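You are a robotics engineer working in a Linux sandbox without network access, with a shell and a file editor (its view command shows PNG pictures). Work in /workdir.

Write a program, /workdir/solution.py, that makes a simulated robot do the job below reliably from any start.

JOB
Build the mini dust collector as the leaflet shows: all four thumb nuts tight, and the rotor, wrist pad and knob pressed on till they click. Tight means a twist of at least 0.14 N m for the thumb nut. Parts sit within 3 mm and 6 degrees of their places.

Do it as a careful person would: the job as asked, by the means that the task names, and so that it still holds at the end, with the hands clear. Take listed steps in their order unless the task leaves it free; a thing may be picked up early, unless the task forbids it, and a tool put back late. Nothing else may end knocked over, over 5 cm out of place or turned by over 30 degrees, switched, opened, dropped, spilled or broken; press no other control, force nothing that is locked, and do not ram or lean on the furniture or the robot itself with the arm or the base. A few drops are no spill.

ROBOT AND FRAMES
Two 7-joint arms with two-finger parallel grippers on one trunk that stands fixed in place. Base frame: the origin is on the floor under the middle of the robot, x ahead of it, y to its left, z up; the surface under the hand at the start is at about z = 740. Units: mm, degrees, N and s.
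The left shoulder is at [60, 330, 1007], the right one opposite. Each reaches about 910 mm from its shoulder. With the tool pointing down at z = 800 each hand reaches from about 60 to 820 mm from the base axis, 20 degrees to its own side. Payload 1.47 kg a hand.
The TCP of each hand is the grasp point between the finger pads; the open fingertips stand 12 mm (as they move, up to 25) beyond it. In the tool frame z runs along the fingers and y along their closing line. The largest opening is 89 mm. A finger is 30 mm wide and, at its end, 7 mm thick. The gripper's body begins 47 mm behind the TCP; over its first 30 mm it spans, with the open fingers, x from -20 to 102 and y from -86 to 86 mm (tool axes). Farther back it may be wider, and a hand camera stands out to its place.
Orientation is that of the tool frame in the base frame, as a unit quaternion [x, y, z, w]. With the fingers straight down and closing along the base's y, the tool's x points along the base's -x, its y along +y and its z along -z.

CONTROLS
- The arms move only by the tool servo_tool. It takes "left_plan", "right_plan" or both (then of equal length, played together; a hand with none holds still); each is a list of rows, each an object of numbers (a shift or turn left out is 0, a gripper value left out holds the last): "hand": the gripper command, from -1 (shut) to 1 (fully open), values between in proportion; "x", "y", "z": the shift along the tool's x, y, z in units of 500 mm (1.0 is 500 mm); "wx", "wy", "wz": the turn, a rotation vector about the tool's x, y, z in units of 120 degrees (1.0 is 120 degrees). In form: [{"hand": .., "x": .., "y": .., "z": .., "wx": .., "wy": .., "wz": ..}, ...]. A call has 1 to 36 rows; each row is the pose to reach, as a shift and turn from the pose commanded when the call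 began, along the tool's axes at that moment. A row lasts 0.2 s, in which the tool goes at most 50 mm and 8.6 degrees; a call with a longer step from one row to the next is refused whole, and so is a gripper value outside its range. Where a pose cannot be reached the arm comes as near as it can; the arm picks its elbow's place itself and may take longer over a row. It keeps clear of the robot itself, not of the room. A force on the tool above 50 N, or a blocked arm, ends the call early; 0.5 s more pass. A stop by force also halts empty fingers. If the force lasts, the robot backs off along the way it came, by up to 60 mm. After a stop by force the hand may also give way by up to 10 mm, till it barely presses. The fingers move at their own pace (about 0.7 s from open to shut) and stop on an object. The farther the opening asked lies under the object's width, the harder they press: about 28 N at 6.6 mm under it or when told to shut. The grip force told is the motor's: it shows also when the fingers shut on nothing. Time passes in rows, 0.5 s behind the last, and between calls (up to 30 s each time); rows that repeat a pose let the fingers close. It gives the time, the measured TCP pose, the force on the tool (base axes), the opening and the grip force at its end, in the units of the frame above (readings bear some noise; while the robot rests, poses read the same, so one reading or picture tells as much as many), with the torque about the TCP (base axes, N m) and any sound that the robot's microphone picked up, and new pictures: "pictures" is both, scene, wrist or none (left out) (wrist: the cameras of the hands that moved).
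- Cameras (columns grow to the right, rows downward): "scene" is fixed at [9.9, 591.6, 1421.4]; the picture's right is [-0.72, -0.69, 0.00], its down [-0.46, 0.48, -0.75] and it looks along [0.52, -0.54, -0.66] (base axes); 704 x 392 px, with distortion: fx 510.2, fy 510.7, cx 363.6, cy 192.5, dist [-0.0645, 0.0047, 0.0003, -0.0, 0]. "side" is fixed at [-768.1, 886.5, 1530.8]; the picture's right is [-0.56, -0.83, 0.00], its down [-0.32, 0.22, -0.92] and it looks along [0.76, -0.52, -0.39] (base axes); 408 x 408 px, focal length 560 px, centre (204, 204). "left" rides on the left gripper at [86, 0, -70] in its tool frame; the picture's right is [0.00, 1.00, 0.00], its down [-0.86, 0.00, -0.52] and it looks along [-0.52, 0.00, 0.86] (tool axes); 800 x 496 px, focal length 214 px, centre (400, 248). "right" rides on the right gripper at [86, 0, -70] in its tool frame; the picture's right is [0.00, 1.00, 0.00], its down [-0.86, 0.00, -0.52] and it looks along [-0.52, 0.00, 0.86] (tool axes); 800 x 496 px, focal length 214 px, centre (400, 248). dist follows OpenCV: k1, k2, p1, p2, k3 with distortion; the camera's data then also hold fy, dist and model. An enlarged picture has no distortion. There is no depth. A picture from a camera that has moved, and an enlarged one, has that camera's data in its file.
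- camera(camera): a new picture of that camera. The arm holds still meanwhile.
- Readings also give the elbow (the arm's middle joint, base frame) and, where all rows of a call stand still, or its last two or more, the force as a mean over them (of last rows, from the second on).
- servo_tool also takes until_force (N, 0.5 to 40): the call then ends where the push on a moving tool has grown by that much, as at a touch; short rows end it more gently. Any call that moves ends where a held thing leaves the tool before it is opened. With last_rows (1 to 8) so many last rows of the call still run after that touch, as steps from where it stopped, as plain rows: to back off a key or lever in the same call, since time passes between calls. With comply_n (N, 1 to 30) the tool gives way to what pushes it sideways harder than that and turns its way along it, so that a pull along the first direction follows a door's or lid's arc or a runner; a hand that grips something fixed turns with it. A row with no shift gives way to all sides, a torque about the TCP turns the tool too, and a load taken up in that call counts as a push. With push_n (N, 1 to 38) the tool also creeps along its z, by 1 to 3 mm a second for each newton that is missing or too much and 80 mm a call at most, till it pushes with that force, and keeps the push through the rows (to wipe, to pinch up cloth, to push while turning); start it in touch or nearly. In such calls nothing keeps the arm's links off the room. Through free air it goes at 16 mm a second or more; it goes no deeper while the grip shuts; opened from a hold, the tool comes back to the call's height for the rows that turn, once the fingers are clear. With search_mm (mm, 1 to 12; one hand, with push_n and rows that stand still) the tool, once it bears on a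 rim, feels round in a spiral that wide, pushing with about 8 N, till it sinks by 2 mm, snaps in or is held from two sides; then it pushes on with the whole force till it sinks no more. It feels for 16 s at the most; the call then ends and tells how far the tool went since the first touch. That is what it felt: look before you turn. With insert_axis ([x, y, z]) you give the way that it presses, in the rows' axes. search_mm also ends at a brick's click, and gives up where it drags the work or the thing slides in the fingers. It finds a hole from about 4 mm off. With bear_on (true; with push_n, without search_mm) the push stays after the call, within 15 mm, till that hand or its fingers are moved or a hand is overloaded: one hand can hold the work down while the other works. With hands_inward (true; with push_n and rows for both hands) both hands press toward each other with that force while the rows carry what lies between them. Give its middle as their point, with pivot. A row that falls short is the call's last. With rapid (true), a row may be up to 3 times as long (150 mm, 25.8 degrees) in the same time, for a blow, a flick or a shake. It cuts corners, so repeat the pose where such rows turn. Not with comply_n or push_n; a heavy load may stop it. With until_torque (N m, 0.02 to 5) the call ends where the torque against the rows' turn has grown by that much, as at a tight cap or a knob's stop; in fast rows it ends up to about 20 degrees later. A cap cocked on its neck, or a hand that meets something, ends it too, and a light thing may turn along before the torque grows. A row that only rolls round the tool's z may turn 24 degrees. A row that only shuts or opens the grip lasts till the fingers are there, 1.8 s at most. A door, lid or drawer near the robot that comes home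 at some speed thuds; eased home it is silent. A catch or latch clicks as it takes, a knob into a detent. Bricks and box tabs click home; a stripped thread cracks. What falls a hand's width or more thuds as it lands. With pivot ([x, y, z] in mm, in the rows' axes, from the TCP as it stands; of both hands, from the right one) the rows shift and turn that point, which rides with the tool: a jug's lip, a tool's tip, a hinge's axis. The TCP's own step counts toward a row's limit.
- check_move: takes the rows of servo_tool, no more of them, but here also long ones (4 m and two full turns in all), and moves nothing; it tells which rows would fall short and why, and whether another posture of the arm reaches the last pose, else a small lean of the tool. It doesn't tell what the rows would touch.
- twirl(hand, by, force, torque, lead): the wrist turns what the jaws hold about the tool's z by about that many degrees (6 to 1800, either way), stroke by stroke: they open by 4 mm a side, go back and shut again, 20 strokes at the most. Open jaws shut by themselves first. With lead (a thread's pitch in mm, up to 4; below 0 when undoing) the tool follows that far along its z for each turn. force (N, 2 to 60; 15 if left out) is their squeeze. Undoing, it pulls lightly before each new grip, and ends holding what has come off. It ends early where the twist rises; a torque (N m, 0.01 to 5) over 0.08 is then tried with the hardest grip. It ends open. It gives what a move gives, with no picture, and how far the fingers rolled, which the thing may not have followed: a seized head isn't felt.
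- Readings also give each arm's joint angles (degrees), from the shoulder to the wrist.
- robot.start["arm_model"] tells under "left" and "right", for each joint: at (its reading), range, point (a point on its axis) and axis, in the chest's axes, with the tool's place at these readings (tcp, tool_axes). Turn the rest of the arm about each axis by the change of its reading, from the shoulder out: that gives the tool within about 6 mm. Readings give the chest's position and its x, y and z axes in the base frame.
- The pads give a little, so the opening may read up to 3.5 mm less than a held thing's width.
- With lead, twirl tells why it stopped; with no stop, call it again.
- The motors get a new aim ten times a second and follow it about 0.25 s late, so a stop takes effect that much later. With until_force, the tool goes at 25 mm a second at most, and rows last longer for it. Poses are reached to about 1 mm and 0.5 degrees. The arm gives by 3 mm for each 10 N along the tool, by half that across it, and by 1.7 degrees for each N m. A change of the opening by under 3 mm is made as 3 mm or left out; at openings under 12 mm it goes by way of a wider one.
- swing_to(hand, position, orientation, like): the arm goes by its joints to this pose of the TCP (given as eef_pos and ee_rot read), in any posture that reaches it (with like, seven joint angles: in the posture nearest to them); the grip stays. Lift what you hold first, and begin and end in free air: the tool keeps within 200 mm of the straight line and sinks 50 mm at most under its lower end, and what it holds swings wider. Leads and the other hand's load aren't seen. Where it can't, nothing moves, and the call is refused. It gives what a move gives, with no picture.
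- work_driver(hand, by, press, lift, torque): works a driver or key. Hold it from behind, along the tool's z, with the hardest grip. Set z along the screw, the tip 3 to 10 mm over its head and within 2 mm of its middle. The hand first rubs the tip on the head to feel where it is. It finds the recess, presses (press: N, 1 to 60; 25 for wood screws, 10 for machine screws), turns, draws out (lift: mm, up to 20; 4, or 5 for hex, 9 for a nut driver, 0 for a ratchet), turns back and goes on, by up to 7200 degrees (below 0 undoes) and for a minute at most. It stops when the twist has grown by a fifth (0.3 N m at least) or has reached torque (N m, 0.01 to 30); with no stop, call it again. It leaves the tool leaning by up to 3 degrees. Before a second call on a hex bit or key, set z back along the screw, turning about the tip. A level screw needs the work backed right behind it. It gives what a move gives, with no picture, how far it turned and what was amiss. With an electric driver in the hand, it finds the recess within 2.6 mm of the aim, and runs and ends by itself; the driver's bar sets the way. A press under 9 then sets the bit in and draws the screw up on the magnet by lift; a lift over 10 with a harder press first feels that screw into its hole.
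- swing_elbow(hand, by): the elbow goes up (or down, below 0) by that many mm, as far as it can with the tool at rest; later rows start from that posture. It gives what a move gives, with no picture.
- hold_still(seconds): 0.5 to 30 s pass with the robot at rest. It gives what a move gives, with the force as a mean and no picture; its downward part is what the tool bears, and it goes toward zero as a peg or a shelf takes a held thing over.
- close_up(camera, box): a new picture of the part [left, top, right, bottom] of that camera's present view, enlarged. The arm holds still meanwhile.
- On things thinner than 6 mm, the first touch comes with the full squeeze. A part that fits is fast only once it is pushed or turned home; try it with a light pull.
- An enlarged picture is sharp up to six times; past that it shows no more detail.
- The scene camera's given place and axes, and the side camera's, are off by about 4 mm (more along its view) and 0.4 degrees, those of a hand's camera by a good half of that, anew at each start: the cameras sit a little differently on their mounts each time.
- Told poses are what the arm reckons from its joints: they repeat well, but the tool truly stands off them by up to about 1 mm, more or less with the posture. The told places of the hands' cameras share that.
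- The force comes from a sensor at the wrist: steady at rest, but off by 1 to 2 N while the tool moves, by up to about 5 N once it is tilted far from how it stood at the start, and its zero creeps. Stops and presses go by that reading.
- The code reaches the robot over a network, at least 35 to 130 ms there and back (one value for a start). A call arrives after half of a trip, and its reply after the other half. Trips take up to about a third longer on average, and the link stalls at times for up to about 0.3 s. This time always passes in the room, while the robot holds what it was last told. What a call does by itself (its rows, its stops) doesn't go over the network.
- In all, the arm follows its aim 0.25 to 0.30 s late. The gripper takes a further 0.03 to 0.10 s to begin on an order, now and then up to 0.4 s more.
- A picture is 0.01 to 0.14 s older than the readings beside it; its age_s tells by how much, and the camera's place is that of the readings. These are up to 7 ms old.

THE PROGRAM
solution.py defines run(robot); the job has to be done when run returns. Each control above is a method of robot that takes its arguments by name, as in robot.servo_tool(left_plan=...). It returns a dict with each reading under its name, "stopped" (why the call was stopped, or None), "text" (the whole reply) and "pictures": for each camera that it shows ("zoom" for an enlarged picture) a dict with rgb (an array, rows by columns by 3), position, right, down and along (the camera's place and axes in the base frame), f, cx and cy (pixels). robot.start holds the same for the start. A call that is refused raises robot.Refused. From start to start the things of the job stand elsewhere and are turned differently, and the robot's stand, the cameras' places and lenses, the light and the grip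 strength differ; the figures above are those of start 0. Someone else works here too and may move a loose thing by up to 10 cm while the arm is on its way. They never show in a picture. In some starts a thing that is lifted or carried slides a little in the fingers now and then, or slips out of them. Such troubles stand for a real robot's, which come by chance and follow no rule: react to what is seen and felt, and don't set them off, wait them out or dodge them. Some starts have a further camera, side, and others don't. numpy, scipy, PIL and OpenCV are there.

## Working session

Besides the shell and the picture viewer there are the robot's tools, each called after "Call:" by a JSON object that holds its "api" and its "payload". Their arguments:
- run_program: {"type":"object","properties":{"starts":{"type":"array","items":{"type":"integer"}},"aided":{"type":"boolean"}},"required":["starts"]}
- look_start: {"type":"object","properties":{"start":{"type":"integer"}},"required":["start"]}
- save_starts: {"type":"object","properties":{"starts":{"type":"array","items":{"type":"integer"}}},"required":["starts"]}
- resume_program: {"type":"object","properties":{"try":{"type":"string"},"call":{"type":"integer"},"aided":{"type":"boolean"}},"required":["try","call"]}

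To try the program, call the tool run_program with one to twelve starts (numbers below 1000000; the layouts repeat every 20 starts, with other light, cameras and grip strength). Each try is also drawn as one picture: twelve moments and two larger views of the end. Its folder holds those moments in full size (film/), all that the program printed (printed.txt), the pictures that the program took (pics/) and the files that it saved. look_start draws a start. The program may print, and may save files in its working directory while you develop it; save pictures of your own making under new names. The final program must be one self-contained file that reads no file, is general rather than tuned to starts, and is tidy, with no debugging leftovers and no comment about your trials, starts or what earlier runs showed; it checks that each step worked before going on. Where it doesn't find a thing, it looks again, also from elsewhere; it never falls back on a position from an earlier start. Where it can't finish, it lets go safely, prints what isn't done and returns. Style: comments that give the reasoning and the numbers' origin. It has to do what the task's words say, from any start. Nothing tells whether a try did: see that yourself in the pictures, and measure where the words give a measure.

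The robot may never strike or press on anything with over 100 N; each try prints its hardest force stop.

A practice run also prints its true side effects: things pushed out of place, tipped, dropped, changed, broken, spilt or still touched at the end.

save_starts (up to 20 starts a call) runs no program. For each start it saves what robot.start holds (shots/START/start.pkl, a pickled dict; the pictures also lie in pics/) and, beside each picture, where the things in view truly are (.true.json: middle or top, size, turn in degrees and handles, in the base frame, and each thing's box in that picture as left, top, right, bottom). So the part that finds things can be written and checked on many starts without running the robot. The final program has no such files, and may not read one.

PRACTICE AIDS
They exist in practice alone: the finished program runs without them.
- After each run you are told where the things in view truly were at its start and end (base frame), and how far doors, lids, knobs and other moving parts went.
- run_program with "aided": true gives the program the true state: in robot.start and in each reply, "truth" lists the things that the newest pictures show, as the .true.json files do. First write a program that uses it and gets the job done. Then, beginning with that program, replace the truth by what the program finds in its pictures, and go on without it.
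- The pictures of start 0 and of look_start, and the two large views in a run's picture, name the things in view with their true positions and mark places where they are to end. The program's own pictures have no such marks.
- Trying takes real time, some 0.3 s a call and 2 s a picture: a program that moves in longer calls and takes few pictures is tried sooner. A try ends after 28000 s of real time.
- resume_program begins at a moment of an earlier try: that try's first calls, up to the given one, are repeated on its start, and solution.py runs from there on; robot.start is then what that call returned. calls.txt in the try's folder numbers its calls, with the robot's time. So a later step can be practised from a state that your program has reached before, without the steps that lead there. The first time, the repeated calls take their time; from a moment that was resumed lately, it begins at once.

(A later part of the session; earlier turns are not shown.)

```bash
cd /workdir && wc -l src/*.py && ls tools runs | head -150
```

```text
    24 src/00_head.py
    75 src/10_geom.py
   202 src/20_shapes.py
   210 src/30_vision.py
   220 src/40_arm.py
    88 src/50_scene.py
   245 src/55_find.py
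    84 src/60_motion.py
   312 src/70_plan.py
   523 src/80_build.py
    51 src/dev_drop.py
    50 src/dev_log.py
    40 src/dev_trace.py
    43 src/ex1.py
    59 src/ex2.py
    87 src/ex3.py
    22 src/ex4.py
     6 src/ex5.py
    30 src/ex6.py
    56 src/ex_lib.py
  2427 total
runs:
002_start1
003_start0
004_start0
005_start0
006_start1
006_start11
006_start14
006_start15
006_start19
006_start3
006_start4
006_start7
007_start21
007_start41
007_start61
008_start35
008_start55
009_start100
009_start102
009_start103
009_start105
009_start107
009_start108
009_start109
009_start112
009_start113
009_start114
009_start116
009_start117
010_start123
010_start137
011_start121
011_start122
011_start124
011_start126
011_start127
011_start128
011_start129
011_start131
011_start132
011_start133
011_start134
011_start139
012_start200
012_start215
013_start200
013_start215
014_start201
014_start202
014_start203
014_start207
014_start208
014_start211
014_start213
014_start214
014_start217
014_start219
015_x208
017_start224
017_start225
017_start226
017_start229
017_start230
017_start231
017_start232
017_start236
017_start238
017_start239

tools:
ba.py
ba1.py
ba2.py
ba3.py
ba4.py
ba5.py
build.sh
calls.py
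data.py
dr.py
dv.py
ed.py
ev.py
fake.py
jq.py
kin.py
lay.py
lg.sh
ln.sh
logm.py
mont.py
pl.py
sec.sh
sf.py
slips.py
sol.py
st.py
t1.py
t2.py
t3.py
t4.py
t5.py
t6.py
t7.py
t8.py
tab.py
tomo.py
tries.py
tw.py
```

```bash
cd /workdir && cat src/00_head.py src/10_geom.py src/20_shapes.py
```

```text
"""Build the mini dust collector in the order of its leaflet.

The leaflet's steps: 1 base, 2 four dampers on the studs, 3 fan frame, 4 four thumb nuts,
5 rotor, 6 cover (its deck over the power block), 7 filter, 8 grille (both with their
middle bar along the box), 9 knob and wrist pad.

Everything is found with the hand cameras. Colour tells roughly where a part lies; its pose
comes from fitting the edges of its measured shape to enlarged pictures. A part is measured
again in the fingers, set in by feel, and then checked in its place.

Units are mm, degrees, N and N m. A pose is a 4 x 4 matrix.
"""
import itertools
from functools import cached_property, lru_cache

import cv2
import numpy as np
from scipy.spatial import ConvexHull
from scipy.spatial.transform import Rotation


class Trouble(Exception):
    """An attempt did not work; it may be tried again."""


# ---------------------------------------------------------------- geometry

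inv = np.linalg.inv
norm = np.linalg.norm


def shift(x=0.0, y=0.0, z=0.0):
    pose = np.eye(4)
    pose[:3, 3] = x, y, z
    return pose


def turn(x=0.0, y=0.0, z=0.0):
    """The turn by a rotation vector."""
    pose = np.eye(4)
    pose[:3, :3] = cv2.Rodrigues(np.radians([x, y, z]))[0]
    return pose


def apply(pose, points):
    return np.asarray(points, float) @ pose[:3, :3].T + pose[:3, 3]


def unit(vectors):
    return vectors / np.maximum(norm(vectors, axis=-1, keepdims=True), 1e-9)


def wrap(angle):
    return (angle + 180) % 360 - 180


def bearing(vector):
    return np.degrees(np.arctan2(vector[1], vector[0]))


def rotvec(pose):
    return Rotation.from_matrix(pose[:3, :3]).as_rotvec(degrees=True)


def yaw_of(pose):
    """The turn about the vertical, read off the y axis (a hand's closing line)."""
    return wrap(bearing(pose[:3, 1]) - 90)


def tilt_of(pose):
    return np.degrees(np.arccos(np.clip(pose[2, 2], -1, 1)))


def apart(first, second):
    """How far two poses differ, in mm or degrees, whichever is more."""
    return max(norm((first - second)[:3, 3]), norm(rotvec(inv(first) @ second)))


def raised(pose, by):
    return shift(z=by) @ pose


def level(pose):
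    return shift(*pose[:3, 3]) @ turn(z=yaw_of(pose))


def about(point, motion):
    return shift(*point) @ motion @ shift(*-np.asarray(point))


def grid(*axes):
    return np.stack(np.meshgrid(*axes, indexing="ij"), -1).reshape(-1, len(axes))


def steps(limit, step):
    """Values from -limit to limit, zero among them."""
    count = int(limit / step + 1e-6)
    return np.arange(-count, count + 1) * step


# ---------------------------------------------------------------- shapes

class Body:
    """A convex body: the hull of some points, grown by the radius of its rounded edges."""

    def __init__(self, points, rounding=0.0):
        self.points = np.asarray(points, float)
        self.rounding = rounding
        self.planes = np.unique(ConvexHull(self.points).equations.round(6), axis=0)
        self.middle = self.points.mean(0)
        self.radius = norm(self.points - self.middle, axis=1).max() + rounding

    def heights(self, points):
        """How far the points lie outside each face."""
        return points @ self.planes[:, :3].T + self.planes[:, 3] - self.rounding

    def hides(self, eye, points, margin):
        """Which lines of sight from the eye to the points pass through the grown body."""
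        start = self.heights(eye) - margin
        change = self.heights(points) - margin - start
        cross = -start / np.where(np.abs(change) < 1e-9, 1e-9, change)
        falling = change <= -1e-9
        enter = np.where(falling, cross, 0).max(1)
        leave = np.where(falling, 1, cross).min(1)
        return enter < leave

    def surface(self, spacing=6.0):
        """Points spread over the body's surface."""
        low, high = self.points.min(0) - self.rounding, self.points.max(0) + self.rounding
        points = grid(*[np.linspace(a, b, int((b - a) / spacing) + 2) for a, b in zip(low, high)])
        height = self.heights(points).max(1)
        return np.vstack([self.points, points[(height < 0.1) & (height > -0.7 * spacing)]])

    def outline(self, eye, spacing):
        """Edge samples round the body as the eye sees it."""
        along = unit(self.middle - eye)
        across = unit(np.cross(along, np.eye(3)[np.abs(along).argmin()]))
        seen = (self.points - eye) @ np.column_stack([across, np.cross(along, across), along])
        corners = self.points[ConvexHull(seen[:, :2] / seen[:, 2:]).vertices]
        edges = chain(np.vstack([corners, corners[:1]]), spacing)
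        edges[:, :3] += self.rounding * unit(np.cross(edges[:, 3:], edges[:, :3] - eye))
        return edges


def chain(corners, spacing):
    """Edge samples (a point and a direction in each row) along a line of corners."""
    corners = np.asarray(corners, float)
    sides = np.diff(corners, axis=0)
    ends = np.concatenate([[0], np.cumsum(norm(sides, axis=1))])
    count = max(3, int(ends[-1] / spacing))
    at = (np.arange(count) + 0.5) * ends[-1] / count
    side = np.searchsorted(ends, at) - 1
    way = unit(sides[side])
    return np.hstack([corners[side] + way * (at - ends[side])[:, None], way])


def circle(radius, z, x=0.0, y=0.0, count=48):
    angle = np.linspace(0, 2 * np.pi, count + 1)
    return np.column_stack([x + radius * np.cos(angle), y + radius * np.sin(angle),
                            np.full(count + 1, z)])


def ring(radius, z, x=0.0, y=0.0):
    return chain(circle(radius, z, x, y, 96), max(0.9, radius / 8))


def rectangle(xs, ys, z):
    return chain([(xs[i], ys[j], z) for i, j in ((0, 0), (1, 0), (1, 1), (0, 1), (0, 0))], 4)


def box(xs, ys, zs, rounding=0.0):
    return Body(grid(*[(min(v) + rounding, max(v) - rounding) for v in (xs, ys, zs)]), rounding)


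def drum(radius, zs, x=0.0, y=0.0, rounding=0.0):
    ends = (zs[0] + rounding, zs[1] - rounding)
    return Body(np.vstack([circle(radius - rounding, z, x, y)[1:] for z in ends]), rounding)


class Shape:
    """What the cameras see of a thing and what a hand must keep clear of.

    bodies are solid and show their outline; fillers are solid only; skins show an outline
    only; marks are edge samples that lie on the surface, and soles are marks on the underside.
    """

    def __init__(self, bodies=(), marks=(), fillers=(), skins=(), soles=()):
        self.solids = [*bodies, *fillers]
        self.outlined = [*bodies, *skins]
        self.marks, self.soles = list(marks), list(soles)
        every = [*self.solids, *skins]
        low = np.min([b.points.min(0) - b.rounding for b in every], axis=0)
        high = np.max([b.points.max(0) + b.rounding for b in every], axis=0)
        self.corners = grid(*zip(low, high))
        self.middle = (low + high) / 2
        self.size = high - low
        self.radius = max(norm((b.points - self.middle)[:, :2], axis=1).max() + b.rounding
                          for b in every)

    @cached_property
    def surface(self):
        return np.vstack([body.surface() for body in self.solids])

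    def hides(self, eye, points, margin):
        hidden = np.zeros(len(points), bool)
        for body in self.solids:
            # The faces of a rounded body meet in corners that the body itself lacks.
            hidden |= body.hides(eye, points, margin - 0.45 * body.rounding)
        return hidden

    def edges(self, eye):
        edges = np.vstack([b.outline(eye, np.clip(b.radius / 14, 0.9, 4)) for b in self.outlined]
                          + self.marks + (self.soles if eye[2] < 0 else []))
        return edges[~self.hides(eye, edges[:, :3], -0.15)]


# The parts' sizes are measured from calibrated pictures. Each part's origin is the middle of
# its foot; y runs along the box, from the power block or deck toward the fan.
BOTH = np.array([-1, 1])
FAN_Y = 22.0
HOLES = grid(41.25 * BOTH, 41.25 * BOTH)
STUDS = HOLES + [0, FAN_Y]
STUD_TOP = 54.0
MAT_HEIGHT = 6.0

PLATE = box(70 * BOTH, 92.5 * BOTH, (0, 8))
POWER_BLOCK = box(33 * BOTH, (-75.3, -42.3), (8, 22.3), 0.8)
LIPS = ([box((60 * s, 66.6 * s), 79 * BOTH, (8, 16)) for s in BOTH]
        + [box(57 * BOTH, (82.6 * s, 89.1 * s), (8, 16)) for s in BOTH])
STUD_BODIES = [Body(np.vstack([circle(r, z, x, y, 24)[1:]
                               for r, z in ((2.95, 12), (2.95, 52), (2.2, STUD_TOP))]))
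               for x, y in STUDS]
COVER_WALLS = ([box((57 * s, 70 * s), 92.5 * BOTH, (0, 71)) for s in BOTH]
               + [box(70 * BOTH, ys, (0, 71)) for ys in ((-92.5, -35), (79, 92.5))])
FRAME_WALLS = [Body(apply(turn(z=angle), grid(xs, ys, (0, 20))))
               for start, xs, ys in ((0, (43.2, 49), (-49, 49)), (45, (43.2, 56), (-13, 13)))
               for angle in range(start, 360, 90)]
FILTER_WALLS = [Body(apply(turn(z=angle), grid((52, 56), (-56, 56), (0, 13))))
                for angle in range(0, 360, 90)]
SLAT_EDGES = grid(29 * BOTH, np.arange(-46.5, 47, 3), [3], [1], [0], [0])

SHAPES = {
    "base": Shape([PLATE, POWER_BLOCK, *STUD_BODIES], [ring(7.1, 12, x, y) for x, y in STUDS],
                  LIPS),
    "damper": Shape([drum(8, (0, 12), rounding=0.7)], [ring(3.5, 0), ring(3.5, 12)]),
    "frame": Shape(marks=[ring(43.1, 20), ring(10.6, 16), *[ring(3.75, 20, x, y) for x, y in HOLES]],
                   fillers=[*FRAME_WALLS, drum(12, (0, 16), rounding=1.5)],
                   skins=[box(49 * BOTH, 49 * BOTH, (0, 20), 0.5)]),
    "nut": Shape([drum(10.92, (3.7, 16), rounding=1), drum(6.75, (0, 4.5), rounding=0.5)],
                 [ring(3.1, 16), ring(10.57, 16)], soles=[ring(3.1, 0.8), ring(6.5, 0), ring(10.57, 3.7)]),
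    "rotor": Shape([drum(17.08, (13, 28), rounding=1)], [ring(9, 28)], [drum(40, (0, 15))]),
    "cover": Shape(marks=[rectangle(57 * BOTH, FAN_Y + 57 * BOTH, 71)],
                   fillers=[*COVER_WALLS, box((-43, 7), (-68, -60), (71, 78)),
                            drum(3, (71, 80), 48, -64)],
                   skins=[box(70 * BOTH, 92.5 * BOTH, (0, 71))]),
    "filter": Shape(marks=[rectangle((6 * s, 52 * s), 52 * BOTH, 13) for s in BOTH],
                    fillers=[*FILTER_WALLS, box(6 * BOTH, 56 * BOTH, (0, 13)),
                             box(56 * BOTH, 56 * BOTH, (0, 3))],
                    skins=[box(56 * BOTH, 56 * BOTH, (0, 13), 0.3)]),
    "grille": Shape([box(56 * BOTH, 56 * BOTH, (0, 3)), box(6 * BOTH, 14 * BOTH, (2, 16), 1)],
                    [rectangle((7.1 * s, 51 * s), 51 * BOTH, 3) for s in BOTH] + [SLAT_EDGES]),
    "knob": Shape([drum(12.2, (0, 16), rounding=1.5)], [ring(8.4, 16)], soles=[ring(3.3, 0)]),
    "pad": Shape([box(42 * BOTH, 15 * BOTH, (0, 16.3), 3.75)], soles=[rectangle(25.5 * BOTH, 4.5 * BOTH, 0)]),
    # An A3 sheet that leans back by 30 degrees on a flat foot; y points to its back.
    "leaflet": Shape(fillers=[Body([(x, b, z) for x in (-210, 210) for b in (y, y + 15)
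                                    for z in (0, 1 + 1.73 * b)]) for y in range(0, 150, 15)],
                     skins=[Body([(x, y, z) for x in (-211, 211)
                                  for y, z in ((-3, 0), (0, 2), (150, 260), (153, 260))])]),
}


def fingertip(gap):
    """How far the fingertips stand beyond the TCP: they swing on links 55 mm long."""
    return np.sqrt(55 ** 2 - (gap / 2 - 8.94) ** 2) - 30.4


@lru_cache(maxsize=None)
def hand_shape(gap):
    """The gripper at an opening, in the tool frame, as measured with the hand cameras."""
    y, z = gap / 2, fingertip(gap)
    solids = [box((-24, 24.6), 58 * BOTH, (-80, -47.2))]
    lines = [[(24.67, -14, -47.08), (24.67, 14, -47.08)]]
    for s in BOTH:
        link = [(y + 4, z - 44), (y + 19, z - 44), (y + 34, z - 66), (y + 4, z - 66)]
        solids += [box(15.8 * BOTH, (s * y, s * (y + 6.9)), (z - 48, z), 1.5),
                   box(8 * BOTH, (s * (y + 7), s * (y + 13.9)), (z - 48, z - 10)),
                   Body([(x, s * a, b) for x in (-14, 14) for a, b in link]),
                   box(8 * BOTH, (s * 20, s * min(88, y + 60)), (-80, z - 64))]
        edges = [[(16.1, 6.95, -6), (16.1, 6.95, -17)], [(14.9, 2.9, -0.96), (14.9, 5.6, -0.96)],
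                 [(8.1, 13.93, -16), (8.1, 13.93, -26)], [(10, 0.03, -1.12), (-10, 0.03, -1.12)],
                 [(-14.44, 0.03, -7), (-14.44, 0.03, -37)]]
        if gap < 50:
            edges.append([(8.37, 20.5, -46.96), (8.37, 26.5, -52.96)])
        lines += list((np.array(edges) + [0, y, z]) * [1, s, 1])
    return Shape(marks=[chain(line, 1) for line in lines], fillers=solids)



# What lies behind the gripper: its housing, the camera and the wrist.
WRIST = Shape(fillers=[box(38 * BOTH, 62 * BOTH, (-150, -80)), drum(50, (-300, -150)),
                       box((30, 116), 26 * BOTH, (-125, -60))])
```

```bash
cd /workdir && cat src/30_vision.py src/40_arm.py
```

```text
# ---------------------------------------------------------------- pictures and edge fitting

# A hand camera's told place and axes (right, down, along) in the tool frame.
TOLD_MOUNT = shift(85.65, 0, -70.7) @ turn(y=-31.2) @ turn(z=90)
PICTURE_SIZE = np.array([800, 496])
FOCAL_LENGTH = 213.7
# Shares of a shape's edges that the pictures bear out. True fits reach 0.65 to 1; an empty
# seat, which is shaped like its part, can reach 0.45.
FOUND, SURELY_FOUND, PLAINLY_FOUND = 0.45, 0.58, 0.75


def sample(image, pixels):
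    flat = pixels.reshape(-1, pixels.shape[-2], 2).astype(np.float32)
    values = cv2.remap(image, flat, None, cv2.INTER_LINEAR, borderMode=cv2.BORDER_REPLICATE)
    return values.reshape(pixels.shape[:-1] + image.shape[2:])


class View:
    """A hand camera's picture, with the tool's pose and what may hide things in it."""

    def __init__(self, picture, tcp, mount, gap):
        axes = np.column_stack([picture[k] for k in ("right", "down", "along")])
        self.tool = shift(*tcp)
        self.tool[:3, :3] = Rotation.from_matrix(axes).as_matrix() @ TOLD_MOUNT[:3, :3].T
        self.pose = self.tool @ mount
        self.gap = gap
        self.focal = picture["f"]
        self.centre = np.array([picture["cx"], picture["cy"]]) - 0.5
        self.rgb = np.asarray(picture["rgb"])
        self.blockers = [(hand_shape(round(gap)), self.tool)]
        self.blurred = {}

    def tones(self, blur):
        """Brightness and two colour differences, which count double: shadows change them less."""
        if blur not in self.blurred:
            mix = np.float32([[0.3, 0.5, 0.2], [2, -2, 0], [1, 1, -2]])
            self.blurred[blur] = cv2.GaussianBlur(np.float32(self.rgb) @ mix.T, (0, 0), blur)
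        return self.blurred[blur]

    def project(self, points):
        seen = apply(inv(self.pose), points)
        return self.centre + self.focal * seen[..., :2] / np.maximum(seen[..., 2:], 1)

    def rays(self, pixels):
        flat = (np.asarray(pixels) - self.centre) / self.focal
        return np.concatenate([flat, np.ones_like(flat[..., :1])], -1) @ self.pose[:3, :3].T

    def scale(self, point):
        """Pixels per mm at a point."""
        return self.focal / max(apply(inv(self.pose), point)[2], 30)

    def mind(self, things, point, radius):
        """Note which of the things may hide something within a radius of a point."""
        sight = unit(point - self.pose[:3, 3])
        self.blockers[1:] = [(thing.shape, thing.pose) for thing in things
                             if norm(np.cross(thing.middle - point, sight))
                             < radius + norm(thing.shape.size) / 2]

    def uncovered(self, placed_shapes):
        """1 for the pixels that none of the shapes cover, else 0."""
        mask = np.ones(self.rgb.shape[:2], np.float32)
        for shape, pose in placed_shapes:
            for body in (*shape.solids, *shape.outlined):
                pixels = np.clip(self.project(apply(pose, body.points)), -9999, 9999)
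                cv2.fillConvexPoly(mask, cv2.convexHull(np.int32(pixels.round())), 0)
        return cv2.erode(mask, np.ones((7, 7)))

    def mapped(self, image, height):
        """An image as it falls on a level plane, in every second cell of the map."""
        lens = np.array([[self.focal, 0, self.centre[0]], [0, self.focal, self.centre[1]], [0, 0, 1]])
        plane = np.array([[0, 2, MAP_CORNER[0]], [2, 0, MAP_CORNER[1]], [0, 0, height], [0, 0, 1]])
        return cv2.warpPerspective(np.float32(image), lens @ inv(self.pose)[:3] @ plane,
                                   tuple(MAP_SIZE[::-1] // 2), flags=cv2.INTER_LINEAR | cv2.WARP_INVERSE_MAP)

    @cached_property
    def nearness(self):
        """A weight for these cells: 1 straight under the camera, less where it looks aslant."""
        x, y = (MAP_CORNER[i] + np.arange(0, MAP_SIZE[i], 2) - self.pose[i, 3] for i in (0, 1))
        return np.float32(1 + np.add.outer(x * x, y * y) / (self.pose[2, 3] - TABLE) ** 2) ** -1.5

    def shows(self, points):
        pixels = self.project(points)
        shown = ((pixels > 4) & (pixels < np.array(self.rgb.shape[1::-1]) - 5)).all(1)
        for shape, pose in self.blockers:
            back = inv(pose)
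            shown &= ~shape.hides(apply(back, self.pose[:3, 3]), apply(back, points), 0.3)
        return shown

    def edges(self, shape, pose):
        """The visible edge points of a shape, and the edges' normals in the picture."""
        edges = shape.edges(apply(inv(pose), self.pose[:3, 3]))
        edges = edges[self.shows(apply(pose, edges[:, :3]))]
        points = apply(pose, edges[:, :3])
        way = self.project(points + 0.01 * edges[:, 3:] @ pose[:3, :3].T) - self.project(points)
        return points, unit(way)[:, ::-1] * [1, -1]

    def nearest_edges(self, pixels, normals, reach):
        """How far along each normal the picture has its edge (NaN where it has none)."""
        offsets = steps(reach + 1.5, 0.5)
        line = pixels[:, None] + normals[:, None] * offsets[:, None]
        aside = normals[:, None, ::-1] * [1, -1]
        profile = sum(sample(self.tones(0.9), line + k * aside) for k in (-2, 0, 2)) / 3
        slope = norm(profile[:, 2:] - profile[:, :-2], axis=2)
        before, here, after = slope[:, :-2], slope[:, 1:-1], slope[:, 2:]
        offsets = offsets[2:-2]
        # Grain alone makes slopes of up to about 2.5 grey levels a pixel.
        merit = (here >= before) * (here > after) * (here > 2.5) * np.sqrt(here)
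        merit = merit * np.exp(-(offsets / reach) ** 2)
        best = np.arange(len(pixels)), merit.argmax(1)
        bend = np.minimum(before[best] - 2 * here[best] + after[best], -1e-6)
        found = offsets[best[1]] + 0.25 * (before[best] - after[best]) / bend
        return np.where(merit[best] > 0, found, np.nan)


def edge_scores(shape, pose, views, moves, step):
    """How well the shape's edges meet the pictures' edges after each of the shifts."""
    total, count = np.zeros(len(moves)), 0
    for view in views:
        points, normals = view.edges(shape, pose)
        if len(points) < 5:
            continue
        thin = slice(None, None, 1 + len(points) // 150)
        points, normals = points[thin], normals[thin]
        blur = float(np.clip(np.round(0.45 * step * view.scale(points.mean(0))), 1, 6))
        pixels = view.project(points + moves[:, None])
        tones = view.tones(blur)
        across, along = (norm(sample(tones, pixels + blur * way) - sample(tones, pixels - blur * way),
                              axis=2) for way in (normals, normals[:, ::-1] * [1, -1]))
        # Saturating, so that many true edges outweigh a few strong wrong ones.
        total += (across / (across + 2 * along + 12)).sum(1)
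        count += len(points)
    return total / max(count, 1)


def search_pose(shape, pose, views, moves, step, yaws=(0,)):
    """The best of the given shifts and turns about the vertical, and its score."""
    best = (-1.0, pose)
    for yaw in yaws:
        turned = about(apply(pose, shape.middle), turn(z=yaw)) @ pose
        scores = edge_scores(shape, turned, views, moves, step)
        if scores.max() > best[0]:
            best = (scores.max(), shift(*moves[scores.argmax()]) @ turned)
    return best


def fit_pose(shape, pose, views, slack, reach=2.0, axes=np.eye(4)):
    """Draw a shape's edges onto the pictures' edges, from within reach (mm) of them.

    slack tells how far the pose may be off: three shifts and three turns along the axes.
    Returns the pose and the share of its edge samples that the pictures bear out.
    """
    start, middle = pose, apply(pose, shape.middle)
    ways = np.kron(np.eye(2), axes[:3, :3])
    stiffness = ways / np.asarray(slack, float) ** 2 @ ways.T
    change, share = np.zeros(6), 0.0
    for part in (1, 0.7, 0.45, 0.3, 0.2, 0.1):
        slopes, misses, widths = [], [], []
        for view in views:
            points, normals = view.edges(shape, pose)
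            if len(points) < 5:
                continue
            pixels = view.project(points)
            width = max(2.5, part * reach * view.scale(points.mean(0)))
            by_shift = np.column_stack([((view.project(points + 0.01 * axis) - pixels)
                                         * normals).sum(1) / 0.01 for axis in np.eye(3)])
            by_turn = np.radians(np.cross(points - middle - change[:3], by_shift))
            slopes.append(np.hstack([by_shift, by_turn]))
            misses.append(view.nearest_edges(pixels, normals, width))
            widths.append(np.full(len(points), width))
        if not slopes:
            return start, 0.0
        miss = np.concatenate(misses)
        found = np.isfinite(miss)
        slope, miss, width = np.vstack(slopes)[found], miss[found], np.concatenate(widths)[found]
        step = np.zeros(6)
        for narrowing in (1, 0.6, 0.4, 0.3):
            weight = 1 / (1 + ((miss - slope @ step) / (narrowing * width)) ** 2) ** 2
            # Neighbouring samples err alike, so each counts as good to only 2 pixels.
            weighted = slope.T * weight / 2 ** 2
            step = np.linalg.solve(weighted @ slope + stiffness, weighted @ miss - stiffness @ change)
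        change += step
        pose = about(middle, shift(*change[:3]) @ turn(*change[3:])) @ start
        # The told camera places scatter by about 0.2 mm.
        allowed = 0.6 + 0.25 * norm(slope[:, :3], axis=1)
        share = (np.abs(miss - slope @ step) < allowed).sum() / len(found)
    return pose, share


class FingerView(View):
    """A picture of the hand's own fingers, in the tool frame."""

    def __init__(self, picture, gap):
        super().__init__(picture, (0, 0, 0), TOLD_MOUNT, gap)
        self.pose = TOLD_MOUNT
        self.marks = np.vstack(hand_shape(gap).marks)

    def edges(self, shape, pose):
        points = apply(pose, self.marks[:, :3])
        way = self.project(points + 0.01 * self.marks[:, 3:]) - self.project(points)
        return points, unit(way)[:, ::-1] * [1, -1]


def mount_from_fingers(views):
    """Where the camera truly sits on the hand; it is some mm off its told place."""
    shape = hand_shape(0)
    _, pose = search_pose(shape, np.eye(4), views, grid(steps(10, 1), steps(6, 1), steps(12, 1)), 1)
    pose, share = fit_pose(shape, pose, views, [3, 3, 3, 0.25, 0.25, 0.25], 1.5)
    return inv(pose) @ TOLD_MOUNT, share



# ---------------------------------------------------------------- arms

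WIDEST = 88.8
# From the arm model. The wrist joint lies behind the TCP and to one side of the tool's axis.
UPPER_ARM, FOREARM, FOREARM_CRANK = 297.7, 351.2, np.radians(12.7)
WRIST_BEHIND, WRIST_ASIDE = 247.0, 76.0
# Planned poses keep 12 mm from the full stretch, and 25 degrees from the last joint's limit.
ARM_FOLD, ARM_SPAN, WIDEST_ROLL = 175, UPPER_ARM + FOREARM - 12, 150
STROKE_END = 120
# Each arm stands on a column under its shoulder. The hand, 330 mm long with its wrist, meets
# a column at about 150 mm from its axis.
SHOULDER, HAND_LENGTH, COLUMN_ROOM = np.array([60, 330, 0]), 330, 190
# A wall may stand right behind the table's end. Till that end is seen, hands keep within this.
SIDE_ROOM = 680
FELL_SHORT = "it fell short"


def down(point, yaw=0.0, pitch=0.0):
    """The tool pointing down. At yaw 0 its camera looks ahead; a pitch raises the camera's side."""
    return shift(*point) @ turn(z=yaw) @ turn(y=180 + pitch)


def between(start, goal, step=45.0, full_turns=0):
    """Poses from a start to a goal, each within a row's reach of the one before."""
    swing = wrap(yaw_of(goal) - yaw_of(start)) + 360 * full_turns
    lean = rotvec(inv(turn(z=swing) @ start) @ goal)
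    way = goal[:3, 3] - start[:3, 3]
    count = int(max(norm(way) / step, np.hypot(swing, 1.3 * norm(lean)) / 8)) + 1
    return [shift(*t * way) @ about(start[:3, 3], turn(z=t * swing)) @ start @ turn(*t * lean)
            for t in np.arange(1, count + 1) / count]


class Link:
    """Makes the robot's calls, keeps its newest readings and counts the clicks that it hears."""

    def __init__(self, robot):
        self.robot = robot
        self.readings = robot.start
        self.clicks = 0

    def call(self, control, **arguments):
        self.readings = getattr(self.robot, control)(**arguments)
        self.clicks += any(sound in str(self.readings.get("heard")) for sound in ("snap", "click"))
        return self.readings


class Arm:
    def __init__(self, link, side):
        self.link, self.side = link, side
        self.sign = 1 if side == "left" else -1
        start = link.robot.start
        self.shoulder = np.add(start["chest position"], SHOULDER * [1, self.sign, 1]
                               @ np.array(start["chest axes"]))
        self.height_error, self.side_room = 0.0, SIDE_ROOM
        self.aim = self.pose
        self.mount = TOLD_MOUNT
        self.load = self.hold = None

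    def read(self, name):
        return np.array(self.link.readings[f"{self.side}_{name}"], float)

    @property
    def pose(self):
        pose = shift(*self.read("eef_pos"))
        pose[:3, :3] = Rotation.from_quat(self.read("ee_rot")).as_matrix()
        return raised(pose, -self.height_error)

    @property
    def gap(self):
        return float(np.clip(self.read("finger_gap"), 0, WIDEST))

    @property
    def grips(self):
        """Whether something is between the fingers; all the parts are over 10 mm wide."""
        return self.gap > 7 and self.read("grip_force") > 1.2

    def surface(self, gap):
        """Points on the hand and on what it holds, in the tool frame."""
        held = [apply(self.hold, self.load.shape.surface)] if self.load else []
        return np.vstack([hand_shape(round(gap)).surface, WRIST.surface, *held])

    def outward(self, point):
        return bearing(np.asarray(point) - self.shoulder)

    def posture(self, pose):
        """With the elbow up: the span to the wrist, its roll, and by how much a limit is passed."""
        axis = pose[:3, 2]
        behind = apply(pose, (0, 0, -WRIST_BEHIND)) - self.shoulder
        forearm = unit(behind)
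        for _ in range(3):
            aside = unit(forearm - axis * (axis @ forearm))
            wrist = behind - WRIST_ASIDE * aside
            span = norm(wrist)
            cosine = (FOREARM ** 2 + span ** 2 - UPPER_ARM ** 2) / (2 * FOREARM * span)
            slope = np.arcsin(wrist[2] / span) - np.arccos(min(cosine, 1)) - FOREARM_CRANK
            out = unit(wrist[:2])
            forearm = np.append(out * np.cos(slope), np.sin(slope))
        # The wrist flips if it comes within a few degrees of straight.
        bend = np.degrees(axis @ np.append(out * np.sin(slope), -np.cos(slope)))
        roll = bearing(aside @ pose[:3, :3])
        # The fingers, the wrist and the camera.
        ends = np.abs(apply(pose, [(0, 0, 0), (0, 0, -HAND_LENGTH), (60, 0, -90)]))
        return span, roll, max(0, span - ARM_SPAN, ARM_FOLD - span, 6 - bend, abs(roll) - WIDEST_ROLL,
                               COLUMN_ROOM - norm((ends - SHOULDER)[:2, :2], axis=1).min(),
                               ends[:, 1].max() + 70 - self.side_room)

    def roll(self, pose):
        """About the last joint's angle at a pose: zero with the camera on the far side."""
        return self.posture(pose)[1]

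    def strain(self, pose):
        """0 for an easy pose, growing toward the arm's limits, and infinite beyond them."""
        span, roll, excess = self.posture(pose)
        if excess:
            return np.inf
        return max(0, span - ARM_SPAN + 30) / 30 + max(0, abs(roll) - WIDEST_ROLL + 30) / 60

    @property
    def twisted(self):
        """How far the upper arm or the forearm is rolled out of the posture with the elbow up."""
        return np.abs(self.read("joint angles")[[2, 4]] / [1, 1.7]).max()

    def untwist(self):
        """Bring the elbow up again. The hand may swing out meanwhile, so it must be in free air."""
        like = (-self.sign * self.outward(self.pose[:3, 3]), -20, 0, 130, 0, 70, self.sign * self.roll(self.pose))
        self.link.call("swing_to", hand=self.side, position=self.read("eef_pos").tolist(),
                       orientation=self.read("ee_rot").tolist(), like=[float(angle) for angle in like])
        self.aim = self.pose

    def path(self, goal, step=45.0, start=None):
        """Poses on the straight way to a goal, turning the way that the last joint can go."""
        if start is None:
            start, joint = self.aim, self.sign * self.read("joint angles")[6]
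            roll = joint + wrap(self.roll(start) - joint)
        else:
            roll = self.roll(start)
        swing = wrap(yaw_of(goal) - yaw_of(start))
        return between(start, goal, step, round((self.roll(goal) - roll - swing) / 360))

    def play(self, poses, gap=None, **options):
        """One servo call through the poses. Returns why it was stopped, or None."""
        rows = []
        for pose in poses:
            change = inv(self.aim) @ pose
            values = np.concatenate([change[:3, 3] / 500, rotvec(change) / 120]).round(7)
            rows.append(dict(zip(("x", "y", "z", "wx", "wy", "wz"), values.tolist())))
            if gap is not None:
                rows[-1]["hand"] = float(np.clip(2 * gap / WIDEST - 1, -1, 1))
        stopped = self.link.call("servo_tool", **{self.side + "_plan": rows}, **options)["stopped"]
        # The commanded pose isn't told; readings scatter round it, so it's drawn halfway to them.
        miss = inv(poses[-1]) @ self.pose
        if not stopped and "push_n" not in options and apart(poses[-1], self.pose) > 8:
            stopped = FELL_SHORT
        self.aim = poses[-1] @ shift(*miss[:3, 3] / 2) @ turn(*rotvec(miss) / 2)
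        if stopped or "push_n" in options:
            self.aim = self.pose
        return stopped

    def follow(self, poses, gap=None):
        # Twenty rows turn less than half a turn, so their rotation vectors are unambiguous.
        for first in range(0, len(poses), 20):
            rows = [self.aim, *between(self.aim, poses[first]), *poses[first + 1:first + 20]]
            stopped = self.play(rows[1:], gap)
            if stopped == FELL_SHORT:
                # Where the robot is in its own way, only the way back is sure to be free.
                back = rows[np.argmin([apart(self.aim, row) for row in rows])::-1]
                self.play(between(self.aim, back[0]) + back[1:])
            if stopped:
                raise Trouble(f"the {self.side} arm was stopped: {stopped}")

    def move(self, goal, step=45.0, gap=None):
        self.follow(self.path(goal, step) + [goal], gap)

    def feel(self, goal, force=4, step=5):
        """Go slowly toward a goal till something is touched. Returns how far short the hand is."""
        poses = self.path(goal, step)
        for first in range(0, len(poses), 36):
            if self.play(poses[first:first + 36], until_force=force):
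                break
        return norm((self.pose - goal)[:3, 3])

    def settle(self, goal):
        """Come to a near pose exactly. The arm ignores tiny moves, so it goes by way of a rise."""
        for _ in range(3):
            if norm((self.pose - goal)[:2, 3]) < 0.4 and norm(rotvec(inv(goal) @ self.pose)) < 0.7:
                break
            self.follow([raised(goal, 2), goal, goal])

    def spin(self, angle, **options):
        """Roll about the tool's axis, clockwise from above; such rows may turn 24 degrees."""
        angles = np.linspace(0, angle, int(abs(angle) / 23.9) + 2)[1:]
        return self.play([self.aim @ turn(z=each) for each in angles], **options)

    def grip(self, gap, rows=2):
        self.play([self.aim] * rows, gap)

    def look(self, point=None, radius=None):
        """A picture from the hand camera: all of its view, or enlarged round a point."""
        robot, hand = self.link.robot, (self.pose[:3, 3], self.mount, self.gap)
        if point is None:
            return View(robot.camera(camera=self.side)["pictures"][self.side], *hand)
        seen = apply(inv(self.pose @ self.mount), point)
        centre = PICTURE_SIZE / 2 + FOCAL_LENGTH * seen[:2] / seen[2]
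        # An enlargement past six times shows no more.
        half = max(FOCAL_LENGTH * radius * norm(seen) / seen[2] ** 2, PICTURE_SIZE[1] / 12)
        centre = np.clip(centre, 20, PICTURE_SIZE - 20)
        part = np.clip([centre - half, centre + half], 0, PICTURE_SIZE).astype(int).ravel().tolist()
        return View(robot.close_up(camera=self.side, box=part)["pictures"]["zoom"], *hand)

    def calibrate(self):
        """Find the camera's place on the hand from the fingers' outlines at two openings."""
        views = []
        for gap in (WIDEST, 45, 18):
            self.grip(gap)
            reply = self.link.robot.close_up(camera=self.side, box=[260, 262, 540, 436])
            views.append(FingerView(reply["pictures"]["zoom"], self.gap))
        self.mount, share = mount_from_fingers(views)
        return share
```

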